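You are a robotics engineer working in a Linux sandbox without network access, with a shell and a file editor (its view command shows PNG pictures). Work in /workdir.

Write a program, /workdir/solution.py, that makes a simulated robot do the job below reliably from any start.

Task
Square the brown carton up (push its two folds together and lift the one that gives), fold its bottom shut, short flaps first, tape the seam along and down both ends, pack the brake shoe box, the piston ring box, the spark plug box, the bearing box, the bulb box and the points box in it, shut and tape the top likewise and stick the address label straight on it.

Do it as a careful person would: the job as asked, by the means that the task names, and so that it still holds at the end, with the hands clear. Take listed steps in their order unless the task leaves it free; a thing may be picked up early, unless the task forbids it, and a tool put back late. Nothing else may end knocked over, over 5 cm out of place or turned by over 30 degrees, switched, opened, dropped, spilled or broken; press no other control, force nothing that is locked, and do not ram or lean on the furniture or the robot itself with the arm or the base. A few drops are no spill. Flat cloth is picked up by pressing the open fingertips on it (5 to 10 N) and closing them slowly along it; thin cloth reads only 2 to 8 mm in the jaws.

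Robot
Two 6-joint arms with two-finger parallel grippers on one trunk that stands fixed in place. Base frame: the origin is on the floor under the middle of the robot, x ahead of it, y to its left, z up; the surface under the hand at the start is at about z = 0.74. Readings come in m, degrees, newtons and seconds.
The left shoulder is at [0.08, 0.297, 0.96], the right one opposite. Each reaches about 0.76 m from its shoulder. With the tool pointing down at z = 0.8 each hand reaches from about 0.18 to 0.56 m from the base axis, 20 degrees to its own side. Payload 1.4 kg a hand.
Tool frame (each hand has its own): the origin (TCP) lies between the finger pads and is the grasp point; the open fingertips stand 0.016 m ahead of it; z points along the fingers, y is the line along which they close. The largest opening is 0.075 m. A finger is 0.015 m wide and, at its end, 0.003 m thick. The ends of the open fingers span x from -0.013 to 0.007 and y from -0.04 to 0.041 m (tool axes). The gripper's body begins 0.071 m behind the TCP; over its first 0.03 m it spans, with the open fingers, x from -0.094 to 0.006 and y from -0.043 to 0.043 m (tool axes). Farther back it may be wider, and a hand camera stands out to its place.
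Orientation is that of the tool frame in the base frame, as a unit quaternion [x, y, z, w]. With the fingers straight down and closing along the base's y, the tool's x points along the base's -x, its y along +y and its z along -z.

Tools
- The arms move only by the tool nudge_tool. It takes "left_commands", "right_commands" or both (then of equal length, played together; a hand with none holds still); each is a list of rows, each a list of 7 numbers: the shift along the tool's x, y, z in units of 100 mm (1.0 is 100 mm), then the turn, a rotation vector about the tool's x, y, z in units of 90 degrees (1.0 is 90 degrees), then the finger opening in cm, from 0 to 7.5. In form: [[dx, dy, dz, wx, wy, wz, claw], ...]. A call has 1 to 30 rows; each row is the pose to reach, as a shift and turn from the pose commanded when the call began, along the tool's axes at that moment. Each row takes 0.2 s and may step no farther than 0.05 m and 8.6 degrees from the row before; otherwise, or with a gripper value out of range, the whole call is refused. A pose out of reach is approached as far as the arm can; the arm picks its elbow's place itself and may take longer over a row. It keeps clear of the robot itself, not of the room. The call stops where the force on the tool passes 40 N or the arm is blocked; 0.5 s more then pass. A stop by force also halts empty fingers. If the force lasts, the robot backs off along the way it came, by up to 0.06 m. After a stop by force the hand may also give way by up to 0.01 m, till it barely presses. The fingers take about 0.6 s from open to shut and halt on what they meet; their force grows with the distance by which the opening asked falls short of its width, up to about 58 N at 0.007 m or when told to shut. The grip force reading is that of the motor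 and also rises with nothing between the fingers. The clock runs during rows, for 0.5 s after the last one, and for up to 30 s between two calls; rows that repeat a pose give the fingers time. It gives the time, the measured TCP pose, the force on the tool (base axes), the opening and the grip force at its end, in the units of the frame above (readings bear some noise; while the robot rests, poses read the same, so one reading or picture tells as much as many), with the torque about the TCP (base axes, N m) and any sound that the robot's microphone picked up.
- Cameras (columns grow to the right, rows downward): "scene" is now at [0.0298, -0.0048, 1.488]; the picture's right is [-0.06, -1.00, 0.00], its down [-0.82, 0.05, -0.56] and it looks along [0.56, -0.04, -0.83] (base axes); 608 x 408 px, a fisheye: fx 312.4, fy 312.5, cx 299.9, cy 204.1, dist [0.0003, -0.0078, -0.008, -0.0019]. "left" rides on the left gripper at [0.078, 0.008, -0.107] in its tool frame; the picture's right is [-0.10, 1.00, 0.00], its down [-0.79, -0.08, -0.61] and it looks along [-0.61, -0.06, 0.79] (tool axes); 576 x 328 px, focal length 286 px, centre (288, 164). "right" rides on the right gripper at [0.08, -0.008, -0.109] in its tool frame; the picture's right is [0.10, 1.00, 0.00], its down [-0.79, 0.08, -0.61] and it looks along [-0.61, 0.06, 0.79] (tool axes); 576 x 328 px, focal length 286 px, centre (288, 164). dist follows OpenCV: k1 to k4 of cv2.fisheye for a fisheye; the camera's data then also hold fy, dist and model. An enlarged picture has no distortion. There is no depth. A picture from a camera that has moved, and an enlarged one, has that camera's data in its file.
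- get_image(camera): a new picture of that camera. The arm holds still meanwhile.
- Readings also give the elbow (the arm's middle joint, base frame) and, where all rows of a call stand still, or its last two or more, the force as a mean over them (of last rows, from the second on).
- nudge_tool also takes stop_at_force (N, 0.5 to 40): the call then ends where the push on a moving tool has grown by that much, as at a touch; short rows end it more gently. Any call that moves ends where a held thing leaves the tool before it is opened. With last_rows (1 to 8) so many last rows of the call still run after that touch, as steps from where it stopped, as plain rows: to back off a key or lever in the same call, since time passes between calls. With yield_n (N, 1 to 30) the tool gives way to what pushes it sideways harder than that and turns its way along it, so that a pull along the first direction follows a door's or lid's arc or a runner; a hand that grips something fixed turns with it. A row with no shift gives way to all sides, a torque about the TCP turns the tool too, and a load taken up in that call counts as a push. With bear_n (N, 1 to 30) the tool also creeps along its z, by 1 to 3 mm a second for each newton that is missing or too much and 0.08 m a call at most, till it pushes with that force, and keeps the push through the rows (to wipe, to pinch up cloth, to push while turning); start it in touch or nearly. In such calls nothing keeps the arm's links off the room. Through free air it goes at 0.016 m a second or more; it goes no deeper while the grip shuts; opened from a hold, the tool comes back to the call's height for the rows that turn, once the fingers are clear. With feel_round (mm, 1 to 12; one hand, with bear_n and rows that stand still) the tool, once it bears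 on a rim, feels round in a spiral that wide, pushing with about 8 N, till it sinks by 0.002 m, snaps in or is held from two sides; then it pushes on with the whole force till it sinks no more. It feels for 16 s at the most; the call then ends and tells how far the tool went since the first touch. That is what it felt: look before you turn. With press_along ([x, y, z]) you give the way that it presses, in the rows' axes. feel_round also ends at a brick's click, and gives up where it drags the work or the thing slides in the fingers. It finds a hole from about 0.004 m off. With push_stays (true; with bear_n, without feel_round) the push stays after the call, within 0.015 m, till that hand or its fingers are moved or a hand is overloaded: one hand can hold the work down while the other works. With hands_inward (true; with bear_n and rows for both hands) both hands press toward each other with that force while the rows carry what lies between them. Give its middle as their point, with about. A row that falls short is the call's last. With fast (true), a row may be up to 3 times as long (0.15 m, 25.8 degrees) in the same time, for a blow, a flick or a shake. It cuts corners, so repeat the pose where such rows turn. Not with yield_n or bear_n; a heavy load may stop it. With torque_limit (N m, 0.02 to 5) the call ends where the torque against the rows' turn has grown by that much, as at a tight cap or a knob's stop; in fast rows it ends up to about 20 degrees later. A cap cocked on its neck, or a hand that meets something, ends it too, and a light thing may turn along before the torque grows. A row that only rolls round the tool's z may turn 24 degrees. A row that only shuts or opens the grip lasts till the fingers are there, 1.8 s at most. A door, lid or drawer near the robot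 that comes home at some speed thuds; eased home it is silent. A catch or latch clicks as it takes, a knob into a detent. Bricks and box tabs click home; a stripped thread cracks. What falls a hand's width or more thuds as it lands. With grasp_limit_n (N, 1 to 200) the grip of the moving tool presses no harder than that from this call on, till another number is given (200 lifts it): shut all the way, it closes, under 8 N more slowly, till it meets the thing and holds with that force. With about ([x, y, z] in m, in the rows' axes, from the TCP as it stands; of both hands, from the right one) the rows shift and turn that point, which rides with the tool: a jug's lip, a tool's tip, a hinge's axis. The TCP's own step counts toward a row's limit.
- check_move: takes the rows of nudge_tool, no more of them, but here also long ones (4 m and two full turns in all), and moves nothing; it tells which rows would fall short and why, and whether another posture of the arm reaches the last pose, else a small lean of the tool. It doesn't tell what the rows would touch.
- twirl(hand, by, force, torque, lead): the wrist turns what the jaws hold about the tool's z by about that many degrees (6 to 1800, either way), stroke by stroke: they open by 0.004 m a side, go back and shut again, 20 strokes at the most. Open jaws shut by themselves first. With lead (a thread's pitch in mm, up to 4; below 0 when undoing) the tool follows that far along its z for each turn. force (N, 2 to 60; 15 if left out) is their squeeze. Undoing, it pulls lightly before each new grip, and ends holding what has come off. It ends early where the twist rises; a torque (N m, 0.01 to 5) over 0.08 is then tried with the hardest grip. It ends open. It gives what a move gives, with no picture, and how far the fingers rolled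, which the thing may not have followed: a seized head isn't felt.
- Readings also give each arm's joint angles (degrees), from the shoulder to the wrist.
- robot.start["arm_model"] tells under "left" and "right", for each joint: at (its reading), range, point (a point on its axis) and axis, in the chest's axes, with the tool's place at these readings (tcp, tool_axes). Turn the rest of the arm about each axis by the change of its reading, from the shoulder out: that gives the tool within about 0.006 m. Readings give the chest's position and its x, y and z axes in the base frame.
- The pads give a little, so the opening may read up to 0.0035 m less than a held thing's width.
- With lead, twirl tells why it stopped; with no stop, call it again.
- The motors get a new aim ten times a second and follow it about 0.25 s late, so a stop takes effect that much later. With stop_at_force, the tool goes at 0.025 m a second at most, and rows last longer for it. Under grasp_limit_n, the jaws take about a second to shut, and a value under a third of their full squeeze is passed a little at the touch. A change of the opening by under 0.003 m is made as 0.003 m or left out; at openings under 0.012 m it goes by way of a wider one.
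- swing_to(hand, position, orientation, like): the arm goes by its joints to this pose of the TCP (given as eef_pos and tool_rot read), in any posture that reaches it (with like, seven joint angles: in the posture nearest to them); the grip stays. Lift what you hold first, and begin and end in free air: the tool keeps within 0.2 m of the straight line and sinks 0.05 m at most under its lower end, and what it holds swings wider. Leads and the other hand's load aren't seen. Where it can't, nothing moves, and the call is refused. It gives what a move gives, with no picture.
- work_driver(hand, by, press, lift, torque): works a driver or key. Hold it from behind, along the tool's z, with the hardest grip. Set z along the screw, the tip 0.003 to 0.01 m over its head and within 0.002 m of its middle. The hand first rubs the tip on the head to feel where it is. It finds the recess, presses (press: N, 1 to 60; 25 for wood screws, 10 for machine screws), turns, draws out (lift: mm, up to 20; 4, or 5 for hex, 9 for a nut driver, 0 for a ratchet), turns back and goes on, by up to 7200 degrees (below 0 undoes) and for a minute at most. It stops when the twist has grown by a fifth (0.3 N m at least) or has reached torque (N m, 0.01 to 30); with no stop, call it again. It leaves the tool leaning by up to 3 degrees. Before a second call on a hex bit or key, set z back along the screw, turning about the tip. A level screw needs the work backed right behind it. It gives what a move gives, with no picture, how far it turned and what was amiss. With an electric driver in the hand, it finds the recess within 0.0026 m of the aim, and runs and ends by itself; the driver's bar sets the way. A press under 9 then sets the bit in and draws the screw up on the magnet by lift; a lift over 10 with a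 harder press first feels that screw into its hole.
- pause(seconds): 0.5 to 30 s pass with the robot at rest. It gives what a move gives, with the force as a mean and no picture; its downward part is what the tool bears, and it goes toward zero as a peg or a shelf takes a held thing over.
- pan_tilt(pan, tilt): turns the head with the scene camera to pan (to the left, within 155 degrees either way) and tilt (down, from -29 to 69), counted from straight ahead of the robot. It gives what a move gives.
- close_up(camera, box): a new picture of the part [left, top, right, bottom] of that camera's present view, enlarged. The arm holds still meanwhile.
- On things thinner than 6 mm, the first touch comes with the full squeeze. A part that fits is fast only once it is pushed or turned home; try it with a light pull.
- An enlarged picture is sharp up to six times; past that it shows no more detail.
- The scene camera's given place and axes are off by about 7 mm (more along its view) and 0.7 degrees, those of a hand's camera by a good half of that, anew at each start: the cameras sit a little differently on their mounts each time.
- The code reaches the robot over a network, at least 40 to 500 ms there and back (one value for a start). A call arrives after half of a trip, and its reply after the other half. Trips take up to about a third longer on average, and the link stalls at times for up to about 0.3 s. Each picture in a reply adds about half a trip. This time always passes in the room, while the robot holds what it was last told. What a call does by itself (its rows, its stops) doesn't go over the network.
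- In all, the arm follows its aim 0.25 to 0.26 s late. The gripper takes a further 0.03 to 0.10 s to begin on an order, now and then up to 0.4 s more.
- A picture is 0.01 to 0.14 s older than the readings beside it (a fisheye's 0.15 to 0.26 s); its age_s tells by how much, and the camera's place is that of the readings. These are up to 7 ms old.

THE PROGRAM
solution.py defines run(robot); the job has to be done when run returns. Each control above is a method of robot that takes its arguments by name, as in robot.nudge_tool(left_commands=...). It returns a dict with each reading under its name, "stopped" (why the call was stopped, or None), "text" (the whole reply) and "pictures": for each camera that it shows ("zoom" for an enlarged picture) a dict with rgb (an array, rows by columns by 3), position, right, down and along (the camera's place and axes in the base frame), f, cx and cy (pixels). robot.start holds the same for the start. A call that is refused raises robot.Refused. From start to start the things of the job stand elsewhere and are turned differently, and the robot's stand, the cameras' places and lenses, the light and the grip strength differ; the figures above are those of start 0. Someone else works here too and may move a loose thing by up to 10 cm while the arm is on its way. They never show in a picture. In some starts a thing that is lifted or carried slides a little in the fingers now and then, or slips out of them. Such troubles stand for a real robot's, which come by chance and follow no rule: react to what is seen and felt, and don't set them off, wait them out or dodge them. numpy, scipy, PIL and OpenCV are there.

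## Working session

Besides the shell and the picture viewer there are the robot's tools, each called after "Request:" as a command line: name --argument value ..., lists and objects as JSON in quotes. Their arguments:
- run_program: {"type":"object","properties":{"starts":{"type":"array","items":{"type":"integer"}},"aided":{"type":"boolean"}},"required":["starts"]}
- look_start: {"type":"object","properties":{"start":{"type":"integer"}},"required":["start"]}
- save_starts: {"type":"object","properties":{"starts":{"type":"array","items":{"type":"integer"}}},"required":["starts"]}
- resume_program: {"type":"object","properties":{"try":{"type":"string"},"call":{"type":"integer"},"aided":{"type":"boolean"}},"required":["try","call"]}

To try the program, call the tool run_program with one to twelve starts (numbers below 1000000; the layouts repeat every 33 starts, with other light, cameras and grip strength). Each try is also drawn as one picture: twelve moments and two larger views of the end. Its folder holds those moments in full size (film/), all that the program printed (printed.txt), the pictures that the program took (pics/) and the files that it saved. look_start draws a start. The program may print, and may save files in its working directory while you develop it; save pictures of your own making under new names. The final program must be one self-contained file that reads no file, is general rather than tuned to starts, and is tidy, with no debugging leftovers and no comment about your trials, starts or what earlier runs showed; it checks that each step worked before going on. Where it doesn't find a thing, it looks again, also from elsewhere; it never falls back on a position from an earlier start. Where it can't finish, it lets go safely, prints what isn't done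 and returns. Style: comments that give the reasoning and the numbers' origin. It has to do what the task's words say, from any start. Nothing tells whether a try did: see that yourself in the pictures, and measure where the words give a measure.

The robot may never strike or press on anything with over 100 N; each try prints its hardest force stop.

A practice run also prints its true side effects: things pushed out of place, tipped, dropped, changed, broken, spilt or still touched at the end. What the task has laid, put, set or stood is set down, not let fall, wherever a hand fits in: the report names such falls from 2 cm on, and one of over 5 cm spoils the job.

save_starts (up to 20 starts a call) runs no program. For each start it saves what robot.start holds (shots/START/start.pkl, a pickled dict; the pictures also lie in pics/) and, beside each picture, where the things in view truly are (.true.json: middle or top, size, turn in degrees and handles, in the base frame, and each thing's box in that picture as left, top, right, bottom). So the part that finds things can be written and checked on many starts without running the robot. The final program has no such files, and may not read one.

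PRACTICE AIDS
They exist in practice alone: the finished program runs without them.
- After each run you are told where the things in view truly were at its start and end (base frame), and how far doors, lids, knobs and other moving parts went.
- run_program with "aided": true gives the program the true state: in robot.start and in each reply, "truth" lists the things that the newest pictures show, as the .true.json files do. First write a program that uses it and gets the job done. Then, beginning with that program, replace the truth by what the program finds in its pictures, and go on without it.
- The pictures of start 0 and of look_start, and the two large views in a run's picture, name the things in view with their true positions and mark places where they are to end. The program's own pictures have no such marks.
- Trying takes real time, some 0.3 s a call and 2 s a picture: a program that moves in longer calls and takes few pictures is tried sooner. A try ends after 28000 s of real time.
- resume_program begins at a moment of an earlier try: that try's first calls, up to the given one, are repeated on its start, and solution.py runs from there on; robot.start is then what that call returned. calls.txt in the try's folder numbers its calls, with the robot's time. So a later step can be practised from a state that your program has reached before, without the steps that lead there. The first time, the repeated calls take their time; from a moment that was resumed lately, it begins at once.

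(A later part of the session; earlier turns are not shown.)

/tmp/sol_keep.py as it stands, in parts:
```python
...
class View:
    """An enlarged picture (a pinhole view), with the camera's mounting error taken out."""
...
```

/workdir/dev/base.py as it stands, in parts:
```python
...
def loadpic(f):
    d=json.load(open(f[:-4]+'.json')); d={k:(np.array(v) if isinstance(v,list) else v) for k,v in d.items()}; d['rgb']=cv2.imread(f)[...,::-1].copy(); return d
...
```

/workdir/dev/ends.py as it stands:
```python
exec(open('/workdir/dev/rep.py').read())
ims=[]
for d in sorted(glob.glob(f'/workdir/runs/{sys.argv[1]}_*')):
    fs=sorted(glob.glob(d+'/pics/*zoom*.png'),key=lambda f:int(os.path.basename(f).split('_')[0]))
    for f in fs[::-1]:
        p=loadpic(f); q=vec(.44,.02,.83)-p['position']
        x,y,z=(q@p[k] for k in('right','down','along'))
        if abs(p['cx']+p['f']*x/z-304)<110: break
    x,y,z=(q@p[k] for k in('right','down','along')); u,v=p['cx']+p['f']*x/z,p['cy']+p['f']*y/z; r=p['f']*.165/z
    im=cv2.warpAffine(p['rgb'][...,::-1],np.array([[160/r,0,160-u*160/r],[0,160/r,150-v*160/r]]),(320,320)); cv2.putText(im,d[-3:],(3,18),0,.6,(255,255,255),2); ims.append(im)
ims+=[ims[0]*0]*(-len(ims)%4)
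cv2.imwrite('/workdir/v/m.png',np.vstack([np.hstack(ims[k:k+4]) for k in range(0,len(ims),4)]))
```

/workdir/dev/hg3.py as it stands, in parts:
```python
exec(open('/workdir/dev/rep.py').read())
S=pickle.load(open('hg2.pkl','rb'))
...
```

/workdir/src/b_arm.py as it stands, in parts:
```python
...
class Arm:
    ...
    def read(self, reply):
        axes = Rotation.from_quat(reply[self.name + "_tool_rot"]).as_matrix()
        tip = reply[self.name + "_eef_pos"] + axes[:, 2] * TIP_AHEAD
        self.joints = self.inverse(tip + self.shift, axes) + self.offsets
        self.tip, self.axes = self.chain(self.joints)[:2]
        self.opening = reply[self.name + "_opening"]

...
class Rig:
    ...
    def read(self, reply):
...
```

View /workdir/runs/147_start206/film.png

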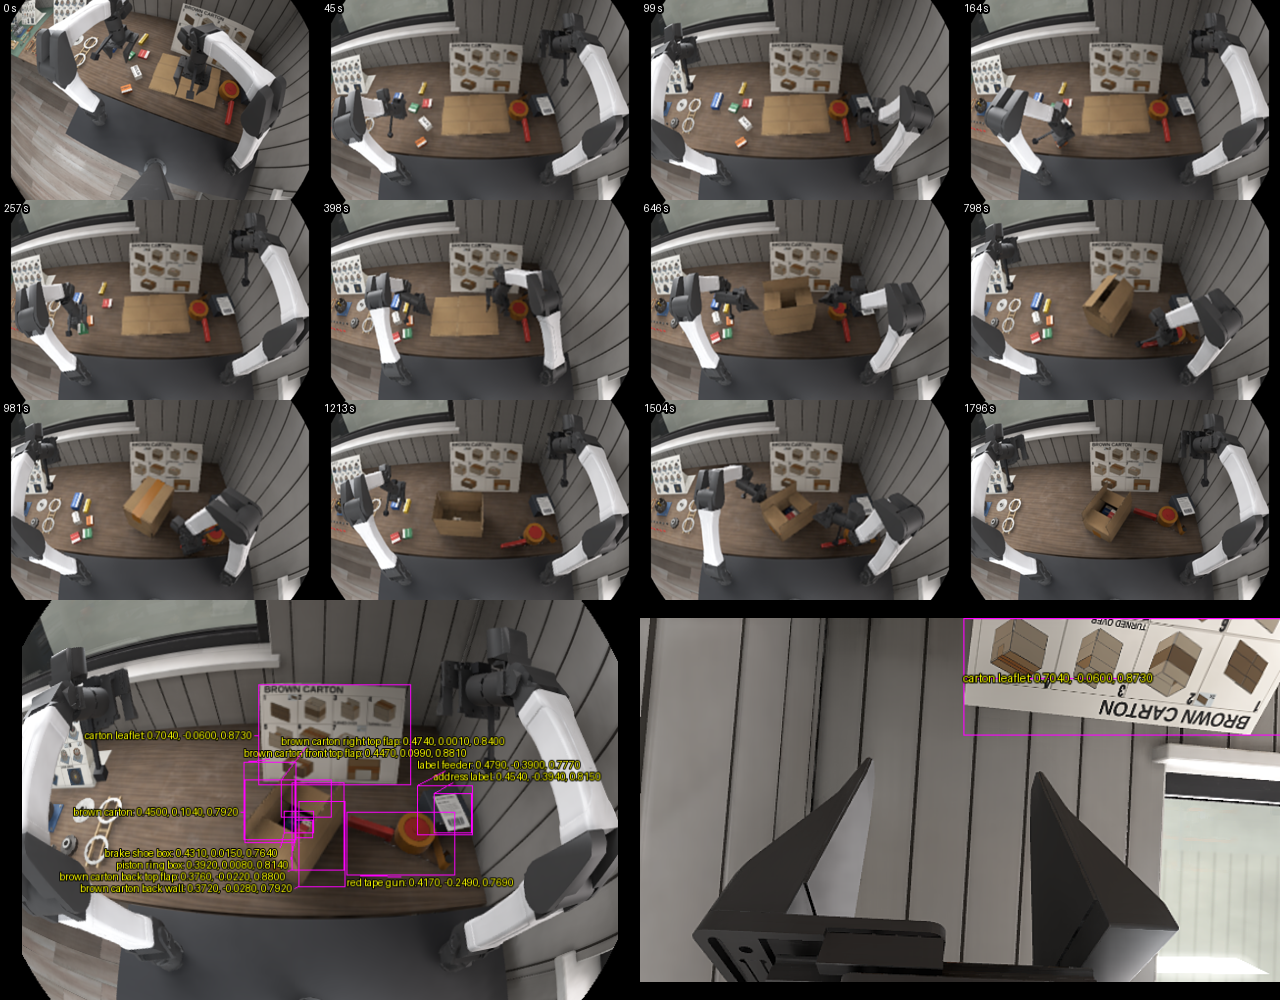

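```bash
cd /workdir; cat src/g_boxes.py
```

```text
# ------------------------------------------------------------------------------------------ boxes

@dataclass
class Berth:
    """A box's place in the carton and how it is held for it.

    The hand fits into the carton only upright and in its near half, and its camera stops it 4 cm
    above the floor. So a box is taken by its near end with the fingers tilted forwards: with the
    hand upright again, its far end reaches down to the floor.
    """

    along: float  # where along the carton
    lean: float  # of the hand towards the nearer end wall, to keep its body off it
    floor: float  # the height of what it is put on, above the carton's floor
    tilt: float  # of the fingers when they take it
    height: float  # of the fingertips above its underside
    inset: float  # of the fingertips from its near end
    grip: float = 20  # N: enough to hold it by that end; the boxes bear about 40


# The low boxes go to the ends and the stack to the middle, which leaves the short flaps room to be
# bent in past level.
BERTHS = {
    "spark plug box": Berth(-0.077, -18, 0, 20, 0.013, 0.022),
    "points box": Berth(0.075, 18, 0, 30, 0.013, 0.016),
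    "brake shoe box": Berth(-0.032, 0, 0, 10, 0.019, 0.026, grip=28),
    "bulb box": Berth(0.026, 0, 0, 10, 0.021, 0.02),
    "bearing box": Berth(0, 0, 0.038, 0, 0.009, 0.02),
    "piston ring box": Berth(0, 0, 0.06, 0, 0.007, 0.02),
}


@dataclass
class Grasp:
    """A way to take a box across its y, or with arrays for fields, many ways."""

    box: Block
    tilt: float  # of the fingers, towards the box's x
    inset: float
    height: float
    lean: float = 0.0  # the jaws may be out of level and askew; shutting, they bring the box round
    skew: float = 0.0

    @property
    def jaws(self):
        return min(WIDE, 2 * self.box.half[1] + 0.024)

    @property
    def draw(self):
        """A short hold may not bear the box, so it is first drawn this much nearer."""
        return 0.017 * (self.inset < 0.015)

    def pose(self):
        box = self.box
        inset, height = np.array(self.inset)[..., None], np.array(self.height)[..., None]
        return (box.centre + (inset - box.half[0]) * box.axes[..., 0] + (height - box.half[2]) * Z,
                box.axes @ rot(Z, self.skew) @ rot(X, self.lean) @ rot(Y, -self.tilt) @ DOWN)

    def ease(self, bench, arm, things):
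        tips, axes = self.pose()
        ease = bench.ease_from_above(arm, tips, axes, things, self.jaws)
        # Tilted for reach, the hand is least sure of its place: its camera keeps 2 cm off boxes.
        camera = np.c_[tips + axes @ CAMERA, 0 * ease + 0.035]
        for item in bench.items.values():
            if any(item is thing for thing in things):
                ease[(self.tilt > 35) & (item.gap(camera) < 0)] = 0
        return ease

    def carried_to(self, place):
        """The hold that this grasp ends in, with the box at another place."""
        return replace(self, box=place, inset=self.inset + self.draw, lean=0, skew=0)

    def pick(self, index):
        return replace(self, **{key: value[index] for key, value in vars(self).items()
                                if isinstance(value, np.ndarray)})


def facings(box):
    """The box with its x along each way from which the jaws can span it."""
    turns = [Block(box.centre, box.axes @ rot(Z, 90 * k), box.half[[k % 2, 1 - k % 2, 2]])
             for k in range(4)]
    return [turn for turn in turns if 2 * turn.half[1] < WIDE - 0.015]


def packing_grasp(bench, name, box, things):
    """The left hand's grasp for putting a box in its berth, or None if it lies awkwardly."""
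    berth, found = BERTHS[name], [(0.6, None)]
    tilts = np.arange(-5.0, min(berth.tilt + 21, 31), 5)
    for facing in facings(box):
        if facing.half[0] >= facing.half[1] and facing.axes[0, 0] > -0.3:
            grasps = Grasp(facing, tilts, berth.inset, berth.height)
            ease = grasps.ease(bench, bench.left, things)
            merit = np.minimum(ease, 1.1) - 0.01 * abs(tilts - berth.tilt) * (ease > 0.9)
            found.append((merit.max(), grasps.pick(merit.argmax())))
    return max(found, key=lambda f: f[0])[1]


def carrying_grasps(bench, box, things):
    """The plainest grasp for each arm, facing and tilt, the best first."""
    found = []
    for arm, facing in product(bench.arms, facings(box)):
        half = facing.half
        # Tilted beyond 50 degrees for reach, the hand has to stay high, or its camera would touch.
        tilt, depth = np.c_[grid(range(-10, 51, 4), half[2:]),
                            grid(range(52, 59, 2), {half[2], 0.009, 0.0065})]
        k, inset, lean, skew = grid(range(len(tilt)), (0.009, 0.014, 0.022, min(half[0], 0.04)),
                                    (-16, -7, 0, 7, 16), (-20, -10, 0, 10, 20))
        tilt, depth = tilt[k.astype(int)], depth[k.astype(int)]
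        grasps = Grasp(facing, tilt, inset, 0, lean, skew)
        rise = grasps.jaws / 2 * abs(sin(lean))
        grasps.height = np.maximum(0.005 + 0.007 * abs(sin(tilt)) + rise, 2 * half[2] - depth)
        # How far below the box's top, and beyond its near end, the worse placed finger is.
        depth = 2 * half[2] - grasps.height - rise
        overlap = inset - half[1] * abs(sin(skew) / cos(skew))
        ease = grasps.ease(bench, arm, things)
        usable = (ease > 0.3) & (depth > 0.006) & (overlap > 0.008)
        merit = (np.minimum(ease, 1.2) - 0.006 * abs(tilt) - 0.02 * abs(lean) - 0.02 * abs(skew)
                 + np.minimum(overlap / half[0], 0.7) + np.minimum(depth / 0.01, 1)
                 - 0.2 * (half[0] < half[1]))
        for low in range(-10, 59, 12):
            if (group := np.flatnonzero(usable & (tilt >= low) & (tilt < low + 12))).size:
                best = group[merit[group].argmax()]
                found.append((merit[best], arm, grasps.pick(best)))
    return sorted(found, key=lambda f: -f[0])


def take_box(bench, arm, name, grasp):
    rig, box, force = bench.rig, grasp.box, BERTHS[name].grip
    offset = bench.descend(arm, name, Goal(*grasp.pose(), grasp.jaws))
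    box = replace(box, centre=box.centre + offset)
    if grasp.draw:
        rig.grip([arm], force)
        goal, start, along = arm.aim, arm.tip, box.axes[:, 0]
        rig.move({arm: goal.moved(-grasp.draw * along)}, step=0.005, hold=1)
        box = replace(box, centre=box.centre + along * ((arm.tip - start) @ along))
        rig.release([arm], grasp.jaws)
        rig.move({arm: replace(goal, jaws=None)}, step=0.005, hold=1)
    axes = (rot(Y, -grasp.tilt) @ DOWN).T
    centre = axes @ ((box.centre - arm.tip) @ box.axes * (1, 0, 1))  # the jaws centre it
    bench.lift(arm, Load(name, Block(centre, axes, box.half), box, 2 * box.half[1]), force)


def free_places(bench, box, things, spacing):
    """A stack of places at which a box and the fingers beside it keep a spacing from all else."""
    edge, cell = bench.eyes.edge, 0.005
    xs, ys = np.arange(edge - 0.1, 0.85, cell), np.arange(-0.25, 0.8, cell)
    cells = grid(xs, ys, [TABLE + 0.004], [0]).T.reshape(len(xs), len(ys), 4)
    room = np.min([thing.gap(cells) for thing in things] + [cells[..., 0] - edge + spacing], 0)
    x, y, yaw = grid(np.arange(edge + 0.04, 0.68, 0.015), np.arange(-0.1, 0.64, 0.015),
                     range(-105, 106, 15))
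    centres, axes = np.c_[x, y, x * 0 + TABLE + box.half[2]], rot(Z, yaw)
    lattice = grid(np.linspace(-1, 1, 7), np.linspace(-1, 1, 5), [0])
    footprint = lattice * (box.half + 0.014 * Y)[:, None]
    covered = (centres[..., None] + axes @ footprint)[:, :2] - vec(xs[0], ys[0])[:, None]
    free = room[tuple(np.rint(covered / cell).astype(int).swapaxes(0, 1))].min(1) > spacing
    return Block(centres[free], axes[free], box.half)


def awkwardness(bench, place, zone):
    """How bad a place, or each of a stack, is for a box that the left hand is to pack: in metres
    from the best one, which is straight ahead of the left arm with the box pointing at it."""
    askew = bearing(place.axes[..., 0]) - bearing(place.centre - bench.left.base)
    length, width = place.half[:2]
    askew = wrap(askew + 90 * (length < width), 90 if length == width else 180)
    return (norm(place.centre[..., :2] - (0.42, 0.38)) + 0.001 * abs(askew)
            + 0.5 * intrudes(place, zone))


def intrudes(place, zone):
    points = grid(np.linspace(-1, 1, 5), (-1, 0, 1), [0]).T * place.half
    points = place.centre[..., None, :] + points @ np.swapaxes(place.axes, -1, -2)
    spheres = np.concatenate([points, 0 * points[..., :1]], -1)
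    return np.any([part.gap(spheres).min(-1) < 0 for part in zone], 0)


def carry_box(bench, name, zone, spacing):
    """Carry a box out of the zone to where it can be taken for packing, or else part of the way.
    False if no arm can make it lie better than it does."""
    box = bench.items[name]
    things = bench.things(box)
    later = bench.things(box, bench.carton) + packing_place(bench).blocks()

    def cost(place):
        packable = packing_grasp(bench, name, place, later)
        return awkwardness(bench, place, zone) + 0.3 * (not packable)

    bar, plan = cost(box) - 0.04, None
    grasps = carrying_grasps(bench, box, things)
    for merit, arm, grasp in grasps[:8]:
        handicap = 0.3 * (grasps[0][0] - merit)
        places = free_places(bench, grasp.box, things, spacing)
        rough = awkwardness(bench, places, zone) + handicap
        reached = slack(arm.inverse(*grasp.carried_to(places).pose())) > 8
        reached &= (norm(places.centre - box.centre) > 0.02) | (
            abs(wrap(bearing(places.axes[..., 0]) - yaw_of(grasp.box))) > 14)  # worth the while
        order = [k for k in np.argsort(rough) if reached[k] and rough[k] < bar][:900]
        places = Block(places.centre[order], places.axes[order], places.half)
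        ease = grasp.carried_to(places).ease(bench, arm, things)
        for k in np.flatnonzero(ease > min(0.7, grasp.height / 0.02))[:40]:
            place = Block(places.centre[k], places.axes[k], places.half)
            if rough[order[k]] < bar and (full := cost(place) + handicap) < bar:
                bar, plan = full, (arm, grasp, place)
    if plan:
        arm, grasp, place = plan
        take_box(bench, arm, name, grasp)
        bench.put_down(arm, place)
        if place.half[0] < place.half[1]:
            bench.items[name] = lying(place.centre, yaw_of(place) + 90, box.half)
    return bool(plan)


def turn_box(bench, name):
    """Push one end of a far box that lies crosswise, so that its other end swings towards the arm.
    Pushed at an end, a bar turns about the point 0.21 of its length past its middle."""
    box = bench.items[name]
    things, half = bench.things(box), box.half
    tilt, roll = grid(range(10, 71, 5), range(-90, 91, 30))
    found = [(0.5, None, None, None)]
    for arm in bench.arms:
        out = bearing(box.centre - arm.base)
        askew = wrap(out - yaw_of(box), 180)
        if abs(askew) < 30 or half[0] < 0.03 or norm((box.centre - arm.base)[:2]) < 0.48:
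            continue
        sense, pivot = np.sign(askew), box.centre - 0.42 * half[0] * heading(out - askew)
        yaws = out - np.linspace(askew, 15 * sense, 6)
        stages = [lying(pivot + 0.42 * half[0] * heading(yaw), yaw, half) for yaw in yaws]
        touch = vec(half[0] - 0.01, -sense * half[1], 0.013 - half[2])
        tips = [stage.centre + stage.axes @ (touch - sense * gap * Y) for stage, gap in
                zip(stages[:1] + stages + stages[-1:], (0.02, *[0.002] * 6, 0.015))]
        axes = tilted(out, tilt, roll)
        ease = np.minimum(bench.ease_from_above(arm, tips[0], axes, things + [box], 0),
                          bench.ease_from_above(arm, tips[-2], axes, things, 0))
        merit = np.minimum(ease, 1.2) - 0.003 * tilt - 0.001 * abs(roll)
        if min(part.gap(stages[-1].points()).min() for part in bench.fixtures) > 0:
            path = [Goal(tip, axes[merit.argmax()], 0) for tip in tips]
            found.append((merit.max(), arm, path, stages[-1]))
    _, arm, path, place = max(found, key=lambda f: f[0])
    if arm:
        bench.descend(arm, name, path[0])
        bench.rig.move({arm: path[1:]}, step=0.006)
        bench.items[name] = place
        bench.rig.move({arm: path[-1].moved(0.07 * Z)})
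    return bool(arm)


def shift_box(bench, name, zone, depth=2):
    """Make one move towards a better place for a box; False if there is none. If the hands can't
    get at it, first move one of those that lie before it."""
    box = bench.see(name)
    if (any(carry_box(bench, name, zone, spacing) for spacing in (0.019, 0.01))
            or turn_box(bench, name)):
        bench.rest()
        return True
    out = bearing(box.centre - bench.left.base)
    lane = lying(box.centre - 0.07 * heading(out), out, vec(0.15, 0.085, 0.05))
    others = sorted((other for other in bench.boxes()
                     if depth and other != name and intrudes(bench.items[other], [lane])),
                    key=lambda other: norm(bench.items[other].centre - lane.centre))
    return any(shift_box(bench, other, zone + [lane], depth - 1) for other in others)


def packing_place(bench):
    """Where the carton stands for packing: near and a little to the left, for the left hand."""
    centre = vec(max(0.39, bench.eyes.edge + 0.075), max(0.08, bench.spot[1]), 0)
    return Carton(centre, 0, inverted=False)


def squaring_place(bench):
    """Where the flat carton is squared: the right hand needs room between it and the gun."""
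    return Tube(vec(bench.spot[0] + 0.025, max(0.02, beside_gun(bench) + 0.34), 0), 0, 0)


def make_room(bench):
    """Clear the boxes from where the carton will be squared and turned, and from behind there."""
    x, y = squaring_place(bench).centre[:2]
    left = packing_place(bench).centre[1] + 0.11
    zone = [lying((0.5, left - 0.4), 0, vec(0.4, 0.4, 0.05)),
            lying((x - 0.01, max(y + 0.19, left + 0.04) - 0.4), 0, vec(0.16, 0.4, 0.05)),
            lying((x + 0.045, y + 0.15), 0, vec(0.06, 0.1, 0.05))]  # the left hand lies low here
    # Boxes are put down 5 mm clear of the zone, so that one put a little short may stay.
    wider = [replace(part, half=part.half + 0.005) for part in zone]
    moves = dict.fromkeys(BOXES, 3)  # at worst the carton will push a box aside

    def clear_next(bench):
        bench.see_boxes()
        if amiss := [name for name in BOXES if moves[name] and intrudes(bench.items[name], zone)]:
            name = min(amiss, key=lambda name: norm(bench.items[name].centre - bench.left.base))
            moves[name] = moves[name] - 1 if shift_box(bench, name, wider) else 0
        return amiss

    while bench.attempt(clear_next, tries=3):
        pass


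def pack_box(bench, name, grasp):
    rig, arm, berth, carton = bench.rig, bench.left, BERTHS[name], bench.carton
    take_box(bench, arm, name, grasp)
    held = arm.load.thing
    axes = carton.axes @ rot(X, berth.lean) @ rot(Y, 3) @ DOWN
    # The box ends 10 mm from the near wall, and the hand's body as far from the far one.
    hangs = -(held.corners() @ axes[2]).min()
    height = max(TABLE + 2 * CARD + berth.floor + hangs, 0.785 + 0.0003 * abs(berth.lean))
    inside = Goal(carton.at(-0.038, berth.along, 0) * FLAT + height * Z, axes)
    clear = carton.top + FLAP + 0.015 + hangs

    def at(z):
        return inside.moved(axes[:, 2] * (z - height) / axes[2, 2])

    bench.approach({arm: at(clear)})
    bench.check_hold(arm)
    for z in np.linspace(clear, height, 4)[1:]:
        rig.move({arm: at(z)}, step=0.012, turn=4, hold=1)
        arm.correct([X, Y] if z < height + 0.01 else np.eye(3))
    if arm.tip[2] > height + 0.018 and name not in bench.balked:  # it has slewed in the fingers
        bench.balked.append(name)
        rig.move({arm: at(clear + 0.03)}, step=0.012, turn=4)
        raise Trouble(f"the {name} does not go down into the carton")
    bench.let_go(arm, arm.load.width + 0.007)
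    rig.move({arm: at(clear)}, step=0.015)
    bench.rest(arm)


def pack_next(bench):
    """Pack a box that lies handy, or else make one lie so. The stack comes last."""
    slide(bench, packing_place(bench))
    bench.see_boxes()
    lowest = min(BERTHS[name].floor for name in bench.boxes())
    names = sorted((name for name in bench.boxes() if BERTHS[name].floor == lowest),
                   key=lambda name: norm(bench.items[name].centre - bench.left.base))

    def grasp(name):
        return packing_grasp(bench, name, bench.items[name], bench.things(bench.items[name]))

    name = next(filter(grasp, names), names[0])
    carton = bench.carton.blocks()[0]  # the carton hides what lies close behind it
    zone = [Block(carton.centre + 0.08 * X, carton.axes, carton.half + (0.1, 0.045, 0))]
    try:
        bench.see(name)
    except Trouble as trouble:
        print(f"{trouble}; moving the carton aside")
    else:
        if grasp(name):
            return pack_box(bench, name, grasp(name))
        if any(shift_box(bench, other, zone) for other in names):
            return
        if not carrying_grasps(bench, bench.items[name], bench.fixtures):
            raise Trouble(f"the {name} is out of reach")
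    # The box may be hidden by the carton, or lie too close to it for the hand.
    slide(bench, replace(bench.carton, centre=bench.spot - 0.02 * Y, yaw=-70))
    if not shift_box(bench, name, zone):
        raise Trouble(f"the {name} can't be got at")


def pack(bench):
    for _ in range(4 * len(BOXES)):
        if not bench.boxes():
            return
        bench.attempt(pack_next, tries=3)
    raise Trouble("the boxes don't come to hand")
```

```bash
cd /workdir; python - <<'EOF'
import cv2,numpy as np
ims=[]
for n in ['628_zoom','636_zoom','655_zoom','662_zoom','688_zoom','716_zoom','744_zoom','767_zoom','779_zoom','796_zoom','798_zoom','806_zoom','814_zoom','831_zoom','847_zoom','861_zoom','876_zoom','890_zoom','909_zoom','934_zoom']:
    im=cv2.resize(cv2.imread(f'runs/147_start206/pics/{n}.png'),(360,360)); cv2.putText(im,n,(3,18),0,.6,(255,255,255),2); ims.append(im)
cv2.imwrite('v/m.png',np.vstack([np.hstack(ims[k:k+5]) for k in range(0,20,5)]))
EOF
grep -n "def fold_short_flaps" -B32 -A110 src/h_carton.py
```

```text
391-        tip_up(bench, Carton(bench.spot, SHORT_FLAPS_YAW, inverted=True))
392-
393-
394-def lay_down(bench):
395-    carton = bench.see_carton()
396-    if isinstance(carton, Carton):
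397-        slide(bench, replace(carton, centre=bench.spot + 0.02 * X, yaw=0))
398-        tumble(bench, Tube(bench.spot + 0.02 * X, 0, 90, taped=True))
399-
400-
401-def stand_upright(bench):
402-    if isinstance(bench.see_carton(), Tube):
403-        place = replace(bench.carton, centre=bench.spot + 0.02 * X, yaw=0)
404-        if (shifted(bench.carton, place, 0.08, 15)
405-                or abs(bench.carton.centre - place.centre)[0] > 0.03):
406-            slide(bench, place)
407-        place = packing_place(bench)  # the edge that it rolls on has to come down on the table
408-        tumble(bench, replace(place, centre=np.maximum(place.centre, (bench.eyes.edge + 0.09) * X)))
409-
410-
411-# ------------------------------------------------------------------------------------------ flaps
412-
413-# Each hand has to come at its flap from outside; these yaws of the carton leave both the reach.
414-SHORT_FLAPS_YAW, LONG_FLAPS_YAW = 10, 66
415-
416-
417-def on_flap(carton, side, angle, radius, axes, force=0):
418-    """Shut fingers on the outer face of a flap, that far from its hinge, pressing on it."""
419-    hinge, flap = carton.flap(side, angle)
420-    return Goal(hinge + flap @ vec(CARD, 0, radius), axes, 0, -force * flap[:, 0])
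421-
422-
423:def fold_short_flaps(bench):
424-    """Both at once, so that the pushes cancel. Held at 154 degrees, they spring back to level."""
425-    slide(bench, replace(bench.carton, centre=bench.spot, yaw=SHORT_FLAPS_YAW))
426-    rig, carton = bench.rig, bench.carton
427-
428-    def goal(side, angle, force=0, opened=True, away=0.0):
429-        flap, radius = LEFT_SIDE if side > 0 else RIGHT_SIDE, 0.058
430-        if carton.flaps[flap] > 70:  # this one is down already, so the hand backs up its wall
431-            angle, radius, opened, force = 0, -0.02, False, force * max(0, cos(angle))
432-        # If the fingers slid along the flaps, the carton would fold up between them. So the jaws
433-        # straddle the flap's edge at first, and the outer finger pushes with its rubber pad. Once
434-        # the edge is below them (any sooner, it would wedge between the pads) they shut, come
435-        # upright and dip between the long flaps.
436-        jaws = np.interp(angle, (55, 72, 88, 108), (0.048, 0.043, 0.036, 0)) * opened
437-        lean = np.interp(angle, (0, 60, 100, 150), (45, 36, 20, 2))
438-        tilt = np.interp(angle, (0, 100), (10, 8) if side > 0 else (20, 14))
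439-        axes = carton.axes @ rot(Y, -tilt) @ rot(X, -side * lean) @ DOWN
440-        offset = carton.axes @ vec(-0.018, side * away, 0.7 * away) - side * jaws / 2 * axes[:, 1]
441-        return on_flap(carton, flap, angle, radius, axes, force).moved(offset, jaws=jaws)
442-
443-    def outside(side, gap, above):
444-        return goal(side, 0).moved(carton.axes @ vec(0, side * gap, above))
445-
446-    bench.approach({arm: outside(arm.side, 0.024, 0.026) for arm in bench.arms})
447-    rig.move(both(bench, outside, [(0.012, 0)]), step=0.012)
448-    rig.settle(*bench.arms, within=0.003)
449-    rig.move(both(bench, outside, [(0.005, 0)]))
450-    for angle in np.linspace(5, 154, 10):  # a call for each, so that the jaws don't get ahead
451-        rig.move(both(bench, goal, [(angle, 5)]), step=0.008)
452-        if any(norm(arm.tip - arm.aim.tip) > 0.028 or arm.opening > arm.aim.jaws + 0.004
453-               for arm in bench.arms):  # the hands lag by up to 0.015 while the flaps give
454-            rig.release(bench.arms, 0.045)
455-            rig.move({arm: Goal(arm.tip + 0.07 * Z, arm.axes) for arm in bench.arms}, step=0.01)
456-            break
457-    else:
458-        rig.pause(4)
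459-        rig.move(both(bench, goal, [(angle, 0, False) for angle in np.linspace(150, 45, 6)]
460-                      + [(45, 0, False, 0.06)]))
461-    bench.rest()
462-    down = bench.eyes.short_flaps_down(bench.see_carton(replace(carton, flaps=vec(0, 90, 0, 90))))
463-    bench.carton.flaps[1::2] = np.where(down, 90, 45)
464-    if not down.all():
465-        raise Trouble("a short flap has not stayed down")
466-
467-
468-def break_long_flaps(bench):
469-    """Start the stiff creases of the long flaps with open jaws: one finger bears on the wall at
470-    the hinge while the other levers the flap over. The two hands push against each other."""
471-    rig, carton = bench.rig, bench.carton
472-
473-    def goal(side, angle, out, above, force=0):
474-        normal = carton.axes[:, 0] * side
475-        across = Z * cos(angle) - normal * sin(angle)  # from the lower finger to the upper one
476-        pointing = -Z * sin(angle) - normal * cos(angle)
477-        # The hands come in askew, and the left one upside down, to stay within their joints.
478-        swing, roll = (34, -5) if side > 0 else (15, 1)
479-        across = rot(pointing, roll) @ across
480-        lower = carton.at(side * (SHORT + 0.003 + out), 0, above)
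481-        return Goal(lower + 0.039 * across, frame(rot(across, swing) @ pointing, -side * across),
482-                    WIDE, -force * normal)
483-
484-    bench.approach({arm: goal(arm.side, 38, 0.075, 0) for arm in bench.arms})
485-    # They are aimed ever lower, or the upper fingers would ride up over the flaps' edges.
486-    for stage in ((38, 0.052, -0.006), (38, 0.04, -0.009, 4), (38, 0.02, -0.017, 7),
487-                  (38, 0, -0.015, 10), (52, 0, -0.025, 7), (62, 0, -0.022, 6)):
488-        rig.move(both(bench, goal, [stage]), step=0.008, turn=3)
489-        for arm in bench.arms:
490-            arm.correct([Z])
491-    rig.pause(2.5)
492-    rig.move(both(bench, goal, [(52, 0, -0.015), (40, 0.01, 0), (38, 0.075, 0.02)]),
493-             step=0.015, turn=4)
494-    bench.carton = replace(carton, flaps=vec(35, 90, 35, 90))
495-
496-
497-def press_long_flaps(bench):
498-    """Press both long flaps level for a while; they then rest about half shut."""
499-    rig, carton = bench.rig, bench.carton
500-    # For each hand, at an open flap and at a shut one: the slants that leave the joints most room.
501-    slants = {1: ((-76, 52, -117), (-75, 49, -92)), -1: ((83, 44, 124), (86, 47, 86))}
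502-
503-    def goal(side, angle, force=0, away=0):
504-        axes = rot(Z, carton.yaw - LONG_FLAPS_YAW) @ tilted(*lerp(*slants[side], angle / 90))
505-        pose = on_flap(carton, FAR_SIDE if side > 0 else NEAR_SIDE, angle, 0.05, axes, force)
506-        return pose.moved(away * (side * carton.axes[:, 0] + 0.4 * Z))
507-
508-    bench.approach({arm: goal(arm.side, 15, 0, 0.03) for arm in bench.arms})
509-    rig.move(both(bench, goal, [(a, np.interp(a, (20, 50, 90), (0, 4, 7)))
510-                                for a in np.linspace(20, 90, 7)]), step=0.012)
511-    rig.pause(3.5)
512-    rig.move(both(bench, goal, [(80,), (60,), (40,), (40, 0, 0.07)]))
513-    bench.carton = replace(carton, flaps=vec(45, 90, 45, 90))
514-
515-
516-def fold_long_flaps(bench):
517-    slide(bench, replace(bench.carton, centre=bench.spot, yaw=LONG_FLAPS_YAW))
518-    if bench.carton.flaps[::2].min() < 22:
519-        break_long_flaps(bench)
520-        bench.rest()
521-        if bench.see_carton().flaps[::2].min() < 15:
522-            raise Trouble("a long flap has not given way")
523-    press_long_flaps(bench)
524-    bench.rest()
525-    if bench.see_carton().flaps[::2].min() < 15:  # past 20, the far one hardly shows in the outline
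526-        raise Trouble("a long flap has sprung back")
527-
528-
```

View /workdir/v/m.png

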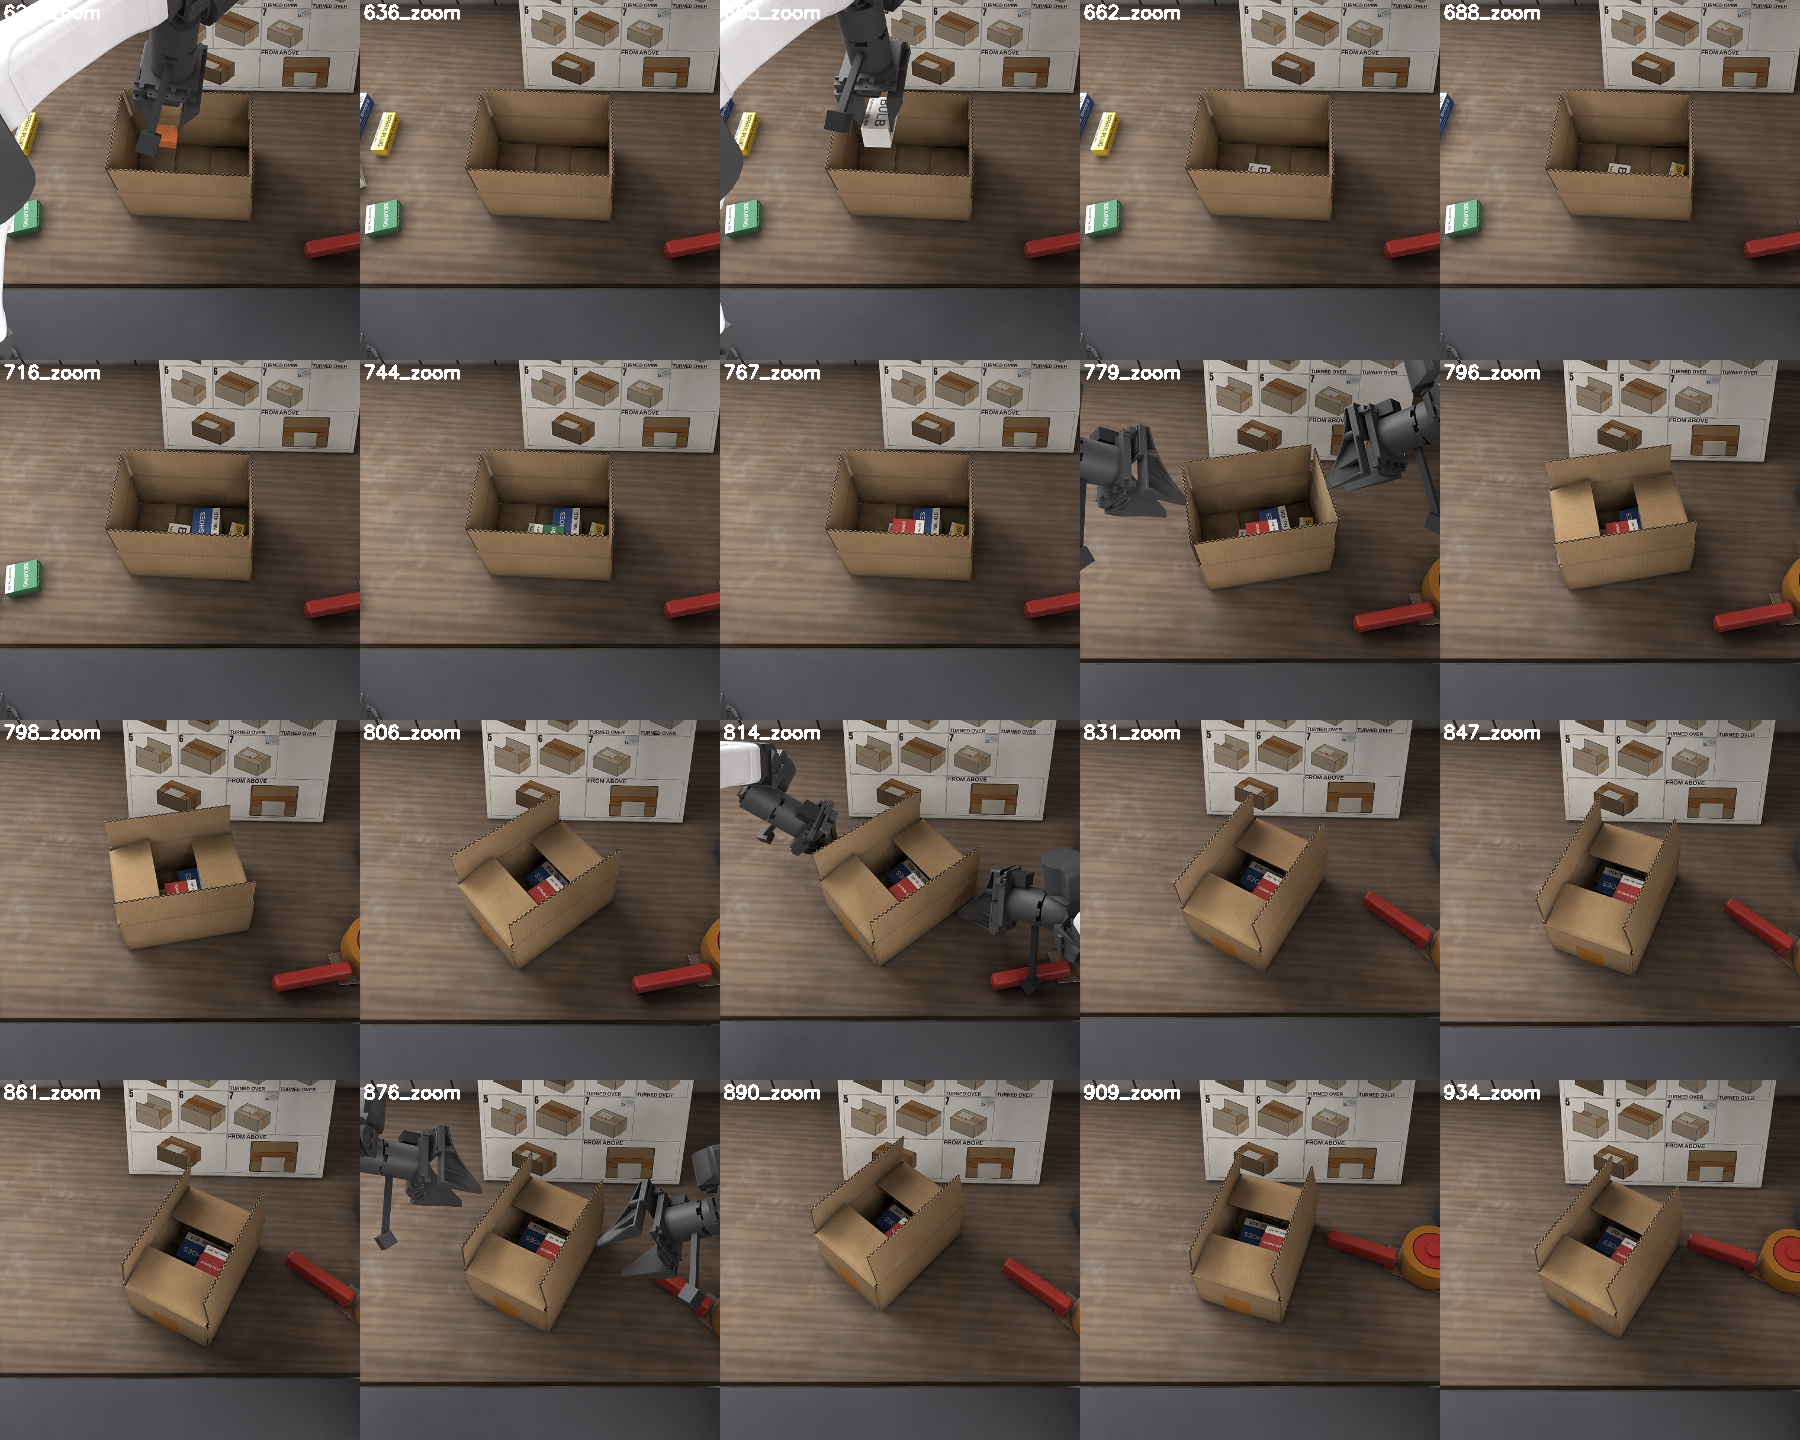

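```bash
cd /workdir; grep -n "^BOXES" -A10 src/d_things.py; grep -n "def check_hold" -A28 src/f_bench.py; grep -n "def lift" -A26 src/f_bench.py; grep -n "def short_flaps_down" -A24 src/e_eyes.py; grep -n "def in_hand\|def holds\|def held" -A22 src/e_eyes.py | head -40; python dev/ends.py 147
```

```text
11:BOXES = {  # colour; length, width and height
12-    "brake shoe box": ("blue", vec(0.11, 0.052, 0.036)),
13-    "bulb box": ("grey", vec(0.07, 0.04, 0.038)),
14-    "spark plug box": ("yellow", vec(0.09, 0.026, 0.026)),
15-    "points box": ("orange", vec(0.055, 0.038, 0.024)),
16-    "bearing box": ("green", vec(0.054, 0.054, 0.022)),
17-    "piston ring box": ("red", vec(0.056, 0.056, 0.018)),
18-}
19-GUN, LABEL = "tape gun", "label"
20-LABEL_HALF, LABEL_HEIGHT = vec(0.057, 0.038, 0), 0.815  # its x points from the free end inwards
21-
145:    def check_hold(self, arm):
146-        name = arm.load.name
147-        if self.lost(arm):
148-            raise Trouble(f"the {name} has slipped out of the hand")
149-
150-    def let_go(self, arm, opening):
151-        # An arm that is held up, or a wrist that is bent, would spring ahead.
152-        if max(norm(arm.tip - arm.aim.tip), norm(arm.contact() - arm.contact(arm.aim))) > 0.015:
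153-            arm.trim = np.zeros(3)
154-            self.rig.move({arm: Goal(arm.tip, arm.axes)}, hold=2)
155-        self.rig.release([arm], opening)
156-        arm.load = None
157-
158-    def put_down(self, arm, place, anyhow=False):
159-        rig, load, goal = self.rig, arm.load, arm.holding(place)
160-        self.go({arm: goal.moved(0.07 * Z)})
161-        self.check_hold(arm)
162-        rig.move({arm: goal.moved(0.025 * Z)}, step=0.015)
163-        rig.settle(arm)
164-        rig.move({arm: goal.moved(0.002 * Z)}, step=0.006, hold=1)
165-        arm.load = replace(load, weight=0)  # the hand sinks until the table bears the thing
166-        rig.move({arm: goal.moved(-0.002 * Z)}, hold=1)
167-        if arm.tip[2] > goal.tip[2] + 0.01 and not anyhow:  # a box may have been moved here
168-            arm.load = load
169-            rig.move({arm: goal.moved(0.08 * Z)}, step=0.012)
170-            self.rest(arm)
171-            self.see_boxes()
172-            if any(self.items[name].gap(place.points()).min() < 0.002 for name in self.boxes()):
173-                raise Trouble(f"a box lies where the {load.name} is to go")
126:    def lift(self, arm, load, force):
127-        """Shut the jaws on a thing and lift it."""
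128-        jaws = arm.aim.jaws
129-        self.rig.grip([arm], force)
130-        arm.load = load
131-        if not arm.holds():
132-            self.let_go(arm, jaws)
133-            raise Trouble(f"the {load.name} is not in the hand")
134-        del self.items[load.name]
135-        self.rig.move({arm: arm.aim.moved(0.075 * Z)}, step=0.012)
136-        self.check_hold(arm)
137-
138-    def lost(self, arm):
139-        """Whether the gun or box has left the hand. The search for it starts where it lay."""
140-        if arm.load and arm.load.source and not arm.holds():
141-            self.items[arm.load.name], arm.load = arm.load.source, None
142-            return True
143-        return False
144-
145-    def check_hold(self, arm):
146-        name = arm.load.name
147-        if self.lost(arm):
148-            raise Trouble(f"the {name} has slipped out of the hand")
149-
150-    def let_go(self, arm, opening):
151-        # An arm that is held up, or a wrist that is bent, would spring ahead.
152-        if max(norm(arm.tip - arm.aim.tip), norm(arm.contact() - arm.contact(arm.aim))) > 0.015:
216:    def short_flaps_down(self, carton):
217-        """For the left flap and the right. The outline doesn't tell, as the camera sees them
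218-        nearly edge on. Shut, they are brighter than the gap between them: by 0.5 or more in the
219-        logarithm."""
220-        view = self.view(carton.at(0, 0, 0), 0.4)
221-        square = grid(np.linspace(0, 0.06, 8), np.linspace(-0.015, 0.015, 8), [0]).T @ carton.axes.T
222-        points = vec(*(carton.at(0, along, -CARD) + square for along in (0, 0.07, -0.07)))
223-        light = np.median(view.sample(view.light, points), 1)
224-        card = view.sample(view.mask("card"), points[1:]).mean(1)
225-        return (light[1:] > light[0] + 0.2) & (card > 0.6)
226-
227-    def seam_taped(self, carton):
228-        """Whether the seam is redder than the card beside it, all along. Even where it shines, the
229-        tape has 0.05 more in log(R/G); only where the red is cut off is there no telling."""
230-        view = self.view(carton.at(0, 0, 0), 0.4)
231-        line = carton.at(0, 0, CARD) + np.linspace(-0.09, 0.09, 10)[:, None] * carton.axes[:, 1]
232-
233-        def strip(image, across=(0.002, 0.007, 0.012)):
234-            return np.median([view.sample(image, line[None] + side * x * carton.axes[:, 0])
235-                              for side, x in product((-1, 1), across)], 0)
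236-
237-        redder = strip(view.chroma[..., 0]) - strip(view.chroma[..., 0], (0.045, 0.05, 0.055))
238-        return ((redder > 0.025) | (strip(view.glare) > 0)).all()
239-
240-    def fit_box(self, view, name, guess, in_sight=0.15, ways=(X, Y)):
349:    def held_gun(self, arm, held):
350-        """The gun in the hand, in tool axes. It may have swivelled between the pads, and the
351-        wrist's error shifts it along the seam; its height is known best, and is left as it is.
352-        What counts is the roller, so only the tape that runs to it is fitted."""
353-        def posed(p):
354-            axes = held.axes @ rot(Y, p[1])
355-            return Gun(held.at(Gun.GRIP + p[0] * Y) - axes @ Gun.GRIP, axes)
356-
357-        def band(p):
358-            return [arm.tip + posed(p).band() @ arm.axes.T]
359-
360-        view = self.view(arm.contact(), 0.24)
361-        orange = view.mask("orange")
362-        amid = cv2.morphologyEx(orange.astype(np.uint8), cv2.MORPH_CLOSE,
363-                                view.brush(arm.contact(), 0.03)) > 0
364-        gloss = amid & view.mask("card", "wood")  # where it mirrors a lamp, the tape looks paler
365-        weights = np.select([orange, gloss], [1, 0.7], -1)
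366-        p = max(grid([0], range(-24, 25, 3)).T, key=lambda p: (weights * view.draw(band(p))).sum())
367-        for radius in (0.07, 0.045):
368-            near = view.cover(np.r_[arm.tip + arm.axes @ posed(p).at(Gun.ROLLER), 0][None], radius)
369-            p, score = view.fit(weights * near, band, p, (0.005, 2), 2e-3)
370-        return posed(p) if score > 0.6 * view.draw(band(p))[near].sum() else None
371-
--
411:    def held_label(self, arm):
412-        """By how many degrees the label in the hand is askew; zero if it is not made out. It
413-        droops, so only the rim of its near end is looked for, about the fingertips."""
414-        view = self.view(arm.tip, 0.5, shrink=1)
415-        paper = view.mask("grey") | view.white
416-        paper = paper * np.clip((view.light - view.table_light() - 0.4) / 0.4, 0, 1)
417-        turn, back, aside = grid(range(-12, 13), np.arange(0.002, 0.022, 0.0007),
418-                                 np.arange(-0.02, 0.015, 0.001))
419-        axes = rot(Z, bearing(arm.aim.axes @ arm.load.thing.axes[:, 0]) + turn).swapaxes(1, 2)
420-
421-        def rim(out):
422-            points = np.c_[grid([-out], np.linspace(-0.036, 0.036, 25), [0]),
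423-                           grid((0.002, 0.006, 0.01, 0.014), vec(-1, 1) * (0.038 + out), [0])].T
424-            points = points + (np.outer(aside, Y) - np.outer(back, X))[:, None]
425-            return view.sample(paper, arm.tip + points @ axes).mean(1)
426-
```

View /workdir/v/m.png

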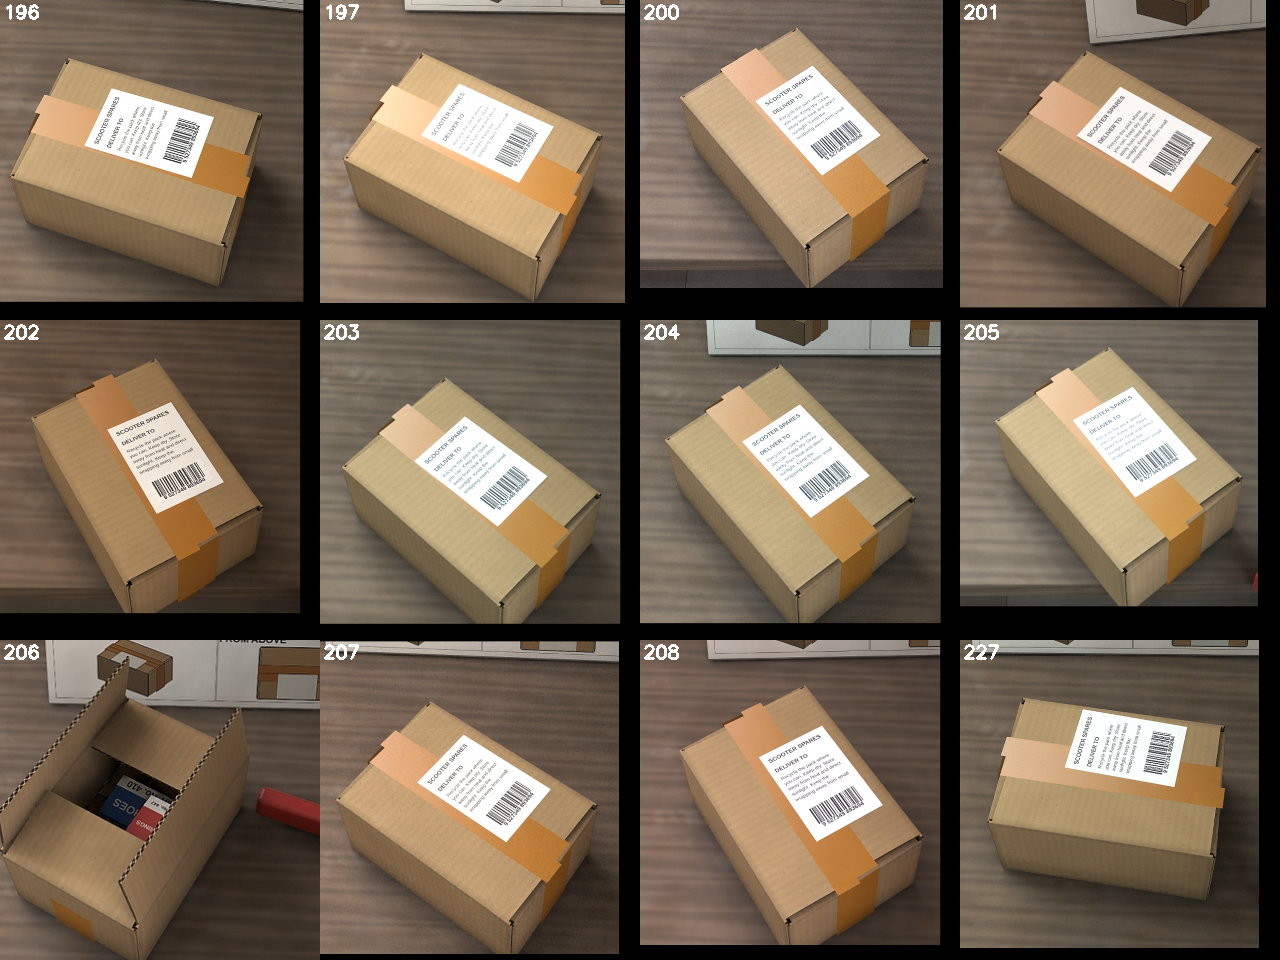

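```bash
cd /workdir/dev; cat > s_.py <<'EOF'
exec(open('/workdir/dev/rep.py').read())
ims=[]
for d in sorted(glob.glob('/workdir/runs/147_*')):
    fs=sorted(glob.glob(d+'/pics/*.png'),key=lambda f:int(os.path.basename(f).split('_')[0]))
    c=[]
    for a,b in zip(fs,fs[1:]):
        if 'left' in a and 'zoom' in b and int(os.path.basename(b).split('_')[0])>430:
            p=loadpic(b); v=View(p,np.zeros(6),np.zeros(2),1); m=(v.chroma[...,0]>.6)&(v.chroma[...,1]>.4)&(v.light>3.9); m[:,:170]=0; m[:,330:]=0; m[:150]=0; m[380:]=0
            m=cv2.erode(m.astype('u1'),np.ones((5,5)))
            if m.sum(): c.append((m.sum(),b,np.argwhere(m).mean(0).astype(int)))
    if not c: continue
    _,f,(y,x)=max(c,key=lambda t:t[0]); im=cv2.resize(cv2.imread(f)[y-80:y+50,x-65:x+65],(390,390),interpolation=cv2.INTER_CUBIC); cv2.putText(im,d[-3:]+' '+f[-12:-9],(3,18),0,.6,(255,255,255),2); ims.append(im)
ims+=[ims[0]*0]*(-len(ims)%4)
cv2.imwrite('/workdir/v/m.png',np.vstack([np.hstack(ims[k:k+4]) for k in range(0,len(ims),4)]))
EOF
python s_.py; cd ..; sed -n 1,3p runs/147_start227/calls.txt; awk '$4!="nudge_tool" && $4!="close_up"' runs/147_start227/calls.txt | tr '\n' ';'; ls runs/147_start227/pics | grep png | sort -n | awk -F_ '$1>330' | tr '\n' ' ' | sed 's/_zoom.png//g'
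```

```text
1 3.6 s nudge_tool
2 4.8 s pan_tilt
3 4.9 s get_image
2 4.8 s pan_tilt;3 4.9 s get_image;23 18.1 s get_image;28 26.2 s get_image;44 61.2 s get_image;49 70.6 s get_image;86 108.7 s get_image;110 143.1 s get_image;135 175.2 s get_image;159 206.9 s get_image;188 244.8 s get_image;240 338.4 s pause;285 417.7 s pause;319 486.4 s pause;330 508.0 s pause;718 1189.2 s pause;735 1220.5 s pause;756 1248.5 s get_image;781 1284.0 s get_image;809 1323.8 s get_image;833 1360.8 s get_image;856 1397.3 s get_image;881 1436.2 s get_image;925 1513.0 s pause;956 1579.5 s pause;964 1599.0 s pause;1130 1902.2 s pan_tilt;1131 1902.3 s get_image;1133 1904.8 s pan_tilt;1134 1904.9 s get_image;1144 1922.2 s pan_tilt;1145 1922.3 s get_image;1147 1924.9 s pan_tilt;1148 1925.0 s get_image;331 336 343 348 352 362 369 374 375 376 380 385 387 403 405 413 415 420 497 498 512 513 516 520 523 525 533 535 537 612 613 624 625 631 636 638 640 647 649 655 737 738 739 740 744 748 752 757 762 766 767 770 780 781 782 785 798 799 800 801 802 803 804 805 806 808 809 811 814_left.png 822 829 830 831 832 833 834 835 838 840_left.png 852 859 860 861 862 863 864 866 868_left.png 877 885 886 887 888 889 891 893_left.png 902 909 910 911 912 914 916_left.png 928 936 937 938 940 942_left.png 951 958 962 966 972 990 991 992 996 1000 1004 1008 1011 1022 1025 1030 1031 1032 1035 1039 1041 1043 1051 1053 1059 1139 1140 1141 1142 1143 1144 1148 1152 1158 1162 1163 1173 1174 1177 1178 1180 1183 1194 1195 1197_scene.png 1198 1200_scene.png 1201 1205 1206 1208 1209 1211_scene.png 1212 1214_scene.png 1225 1226 1228 1242 
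```

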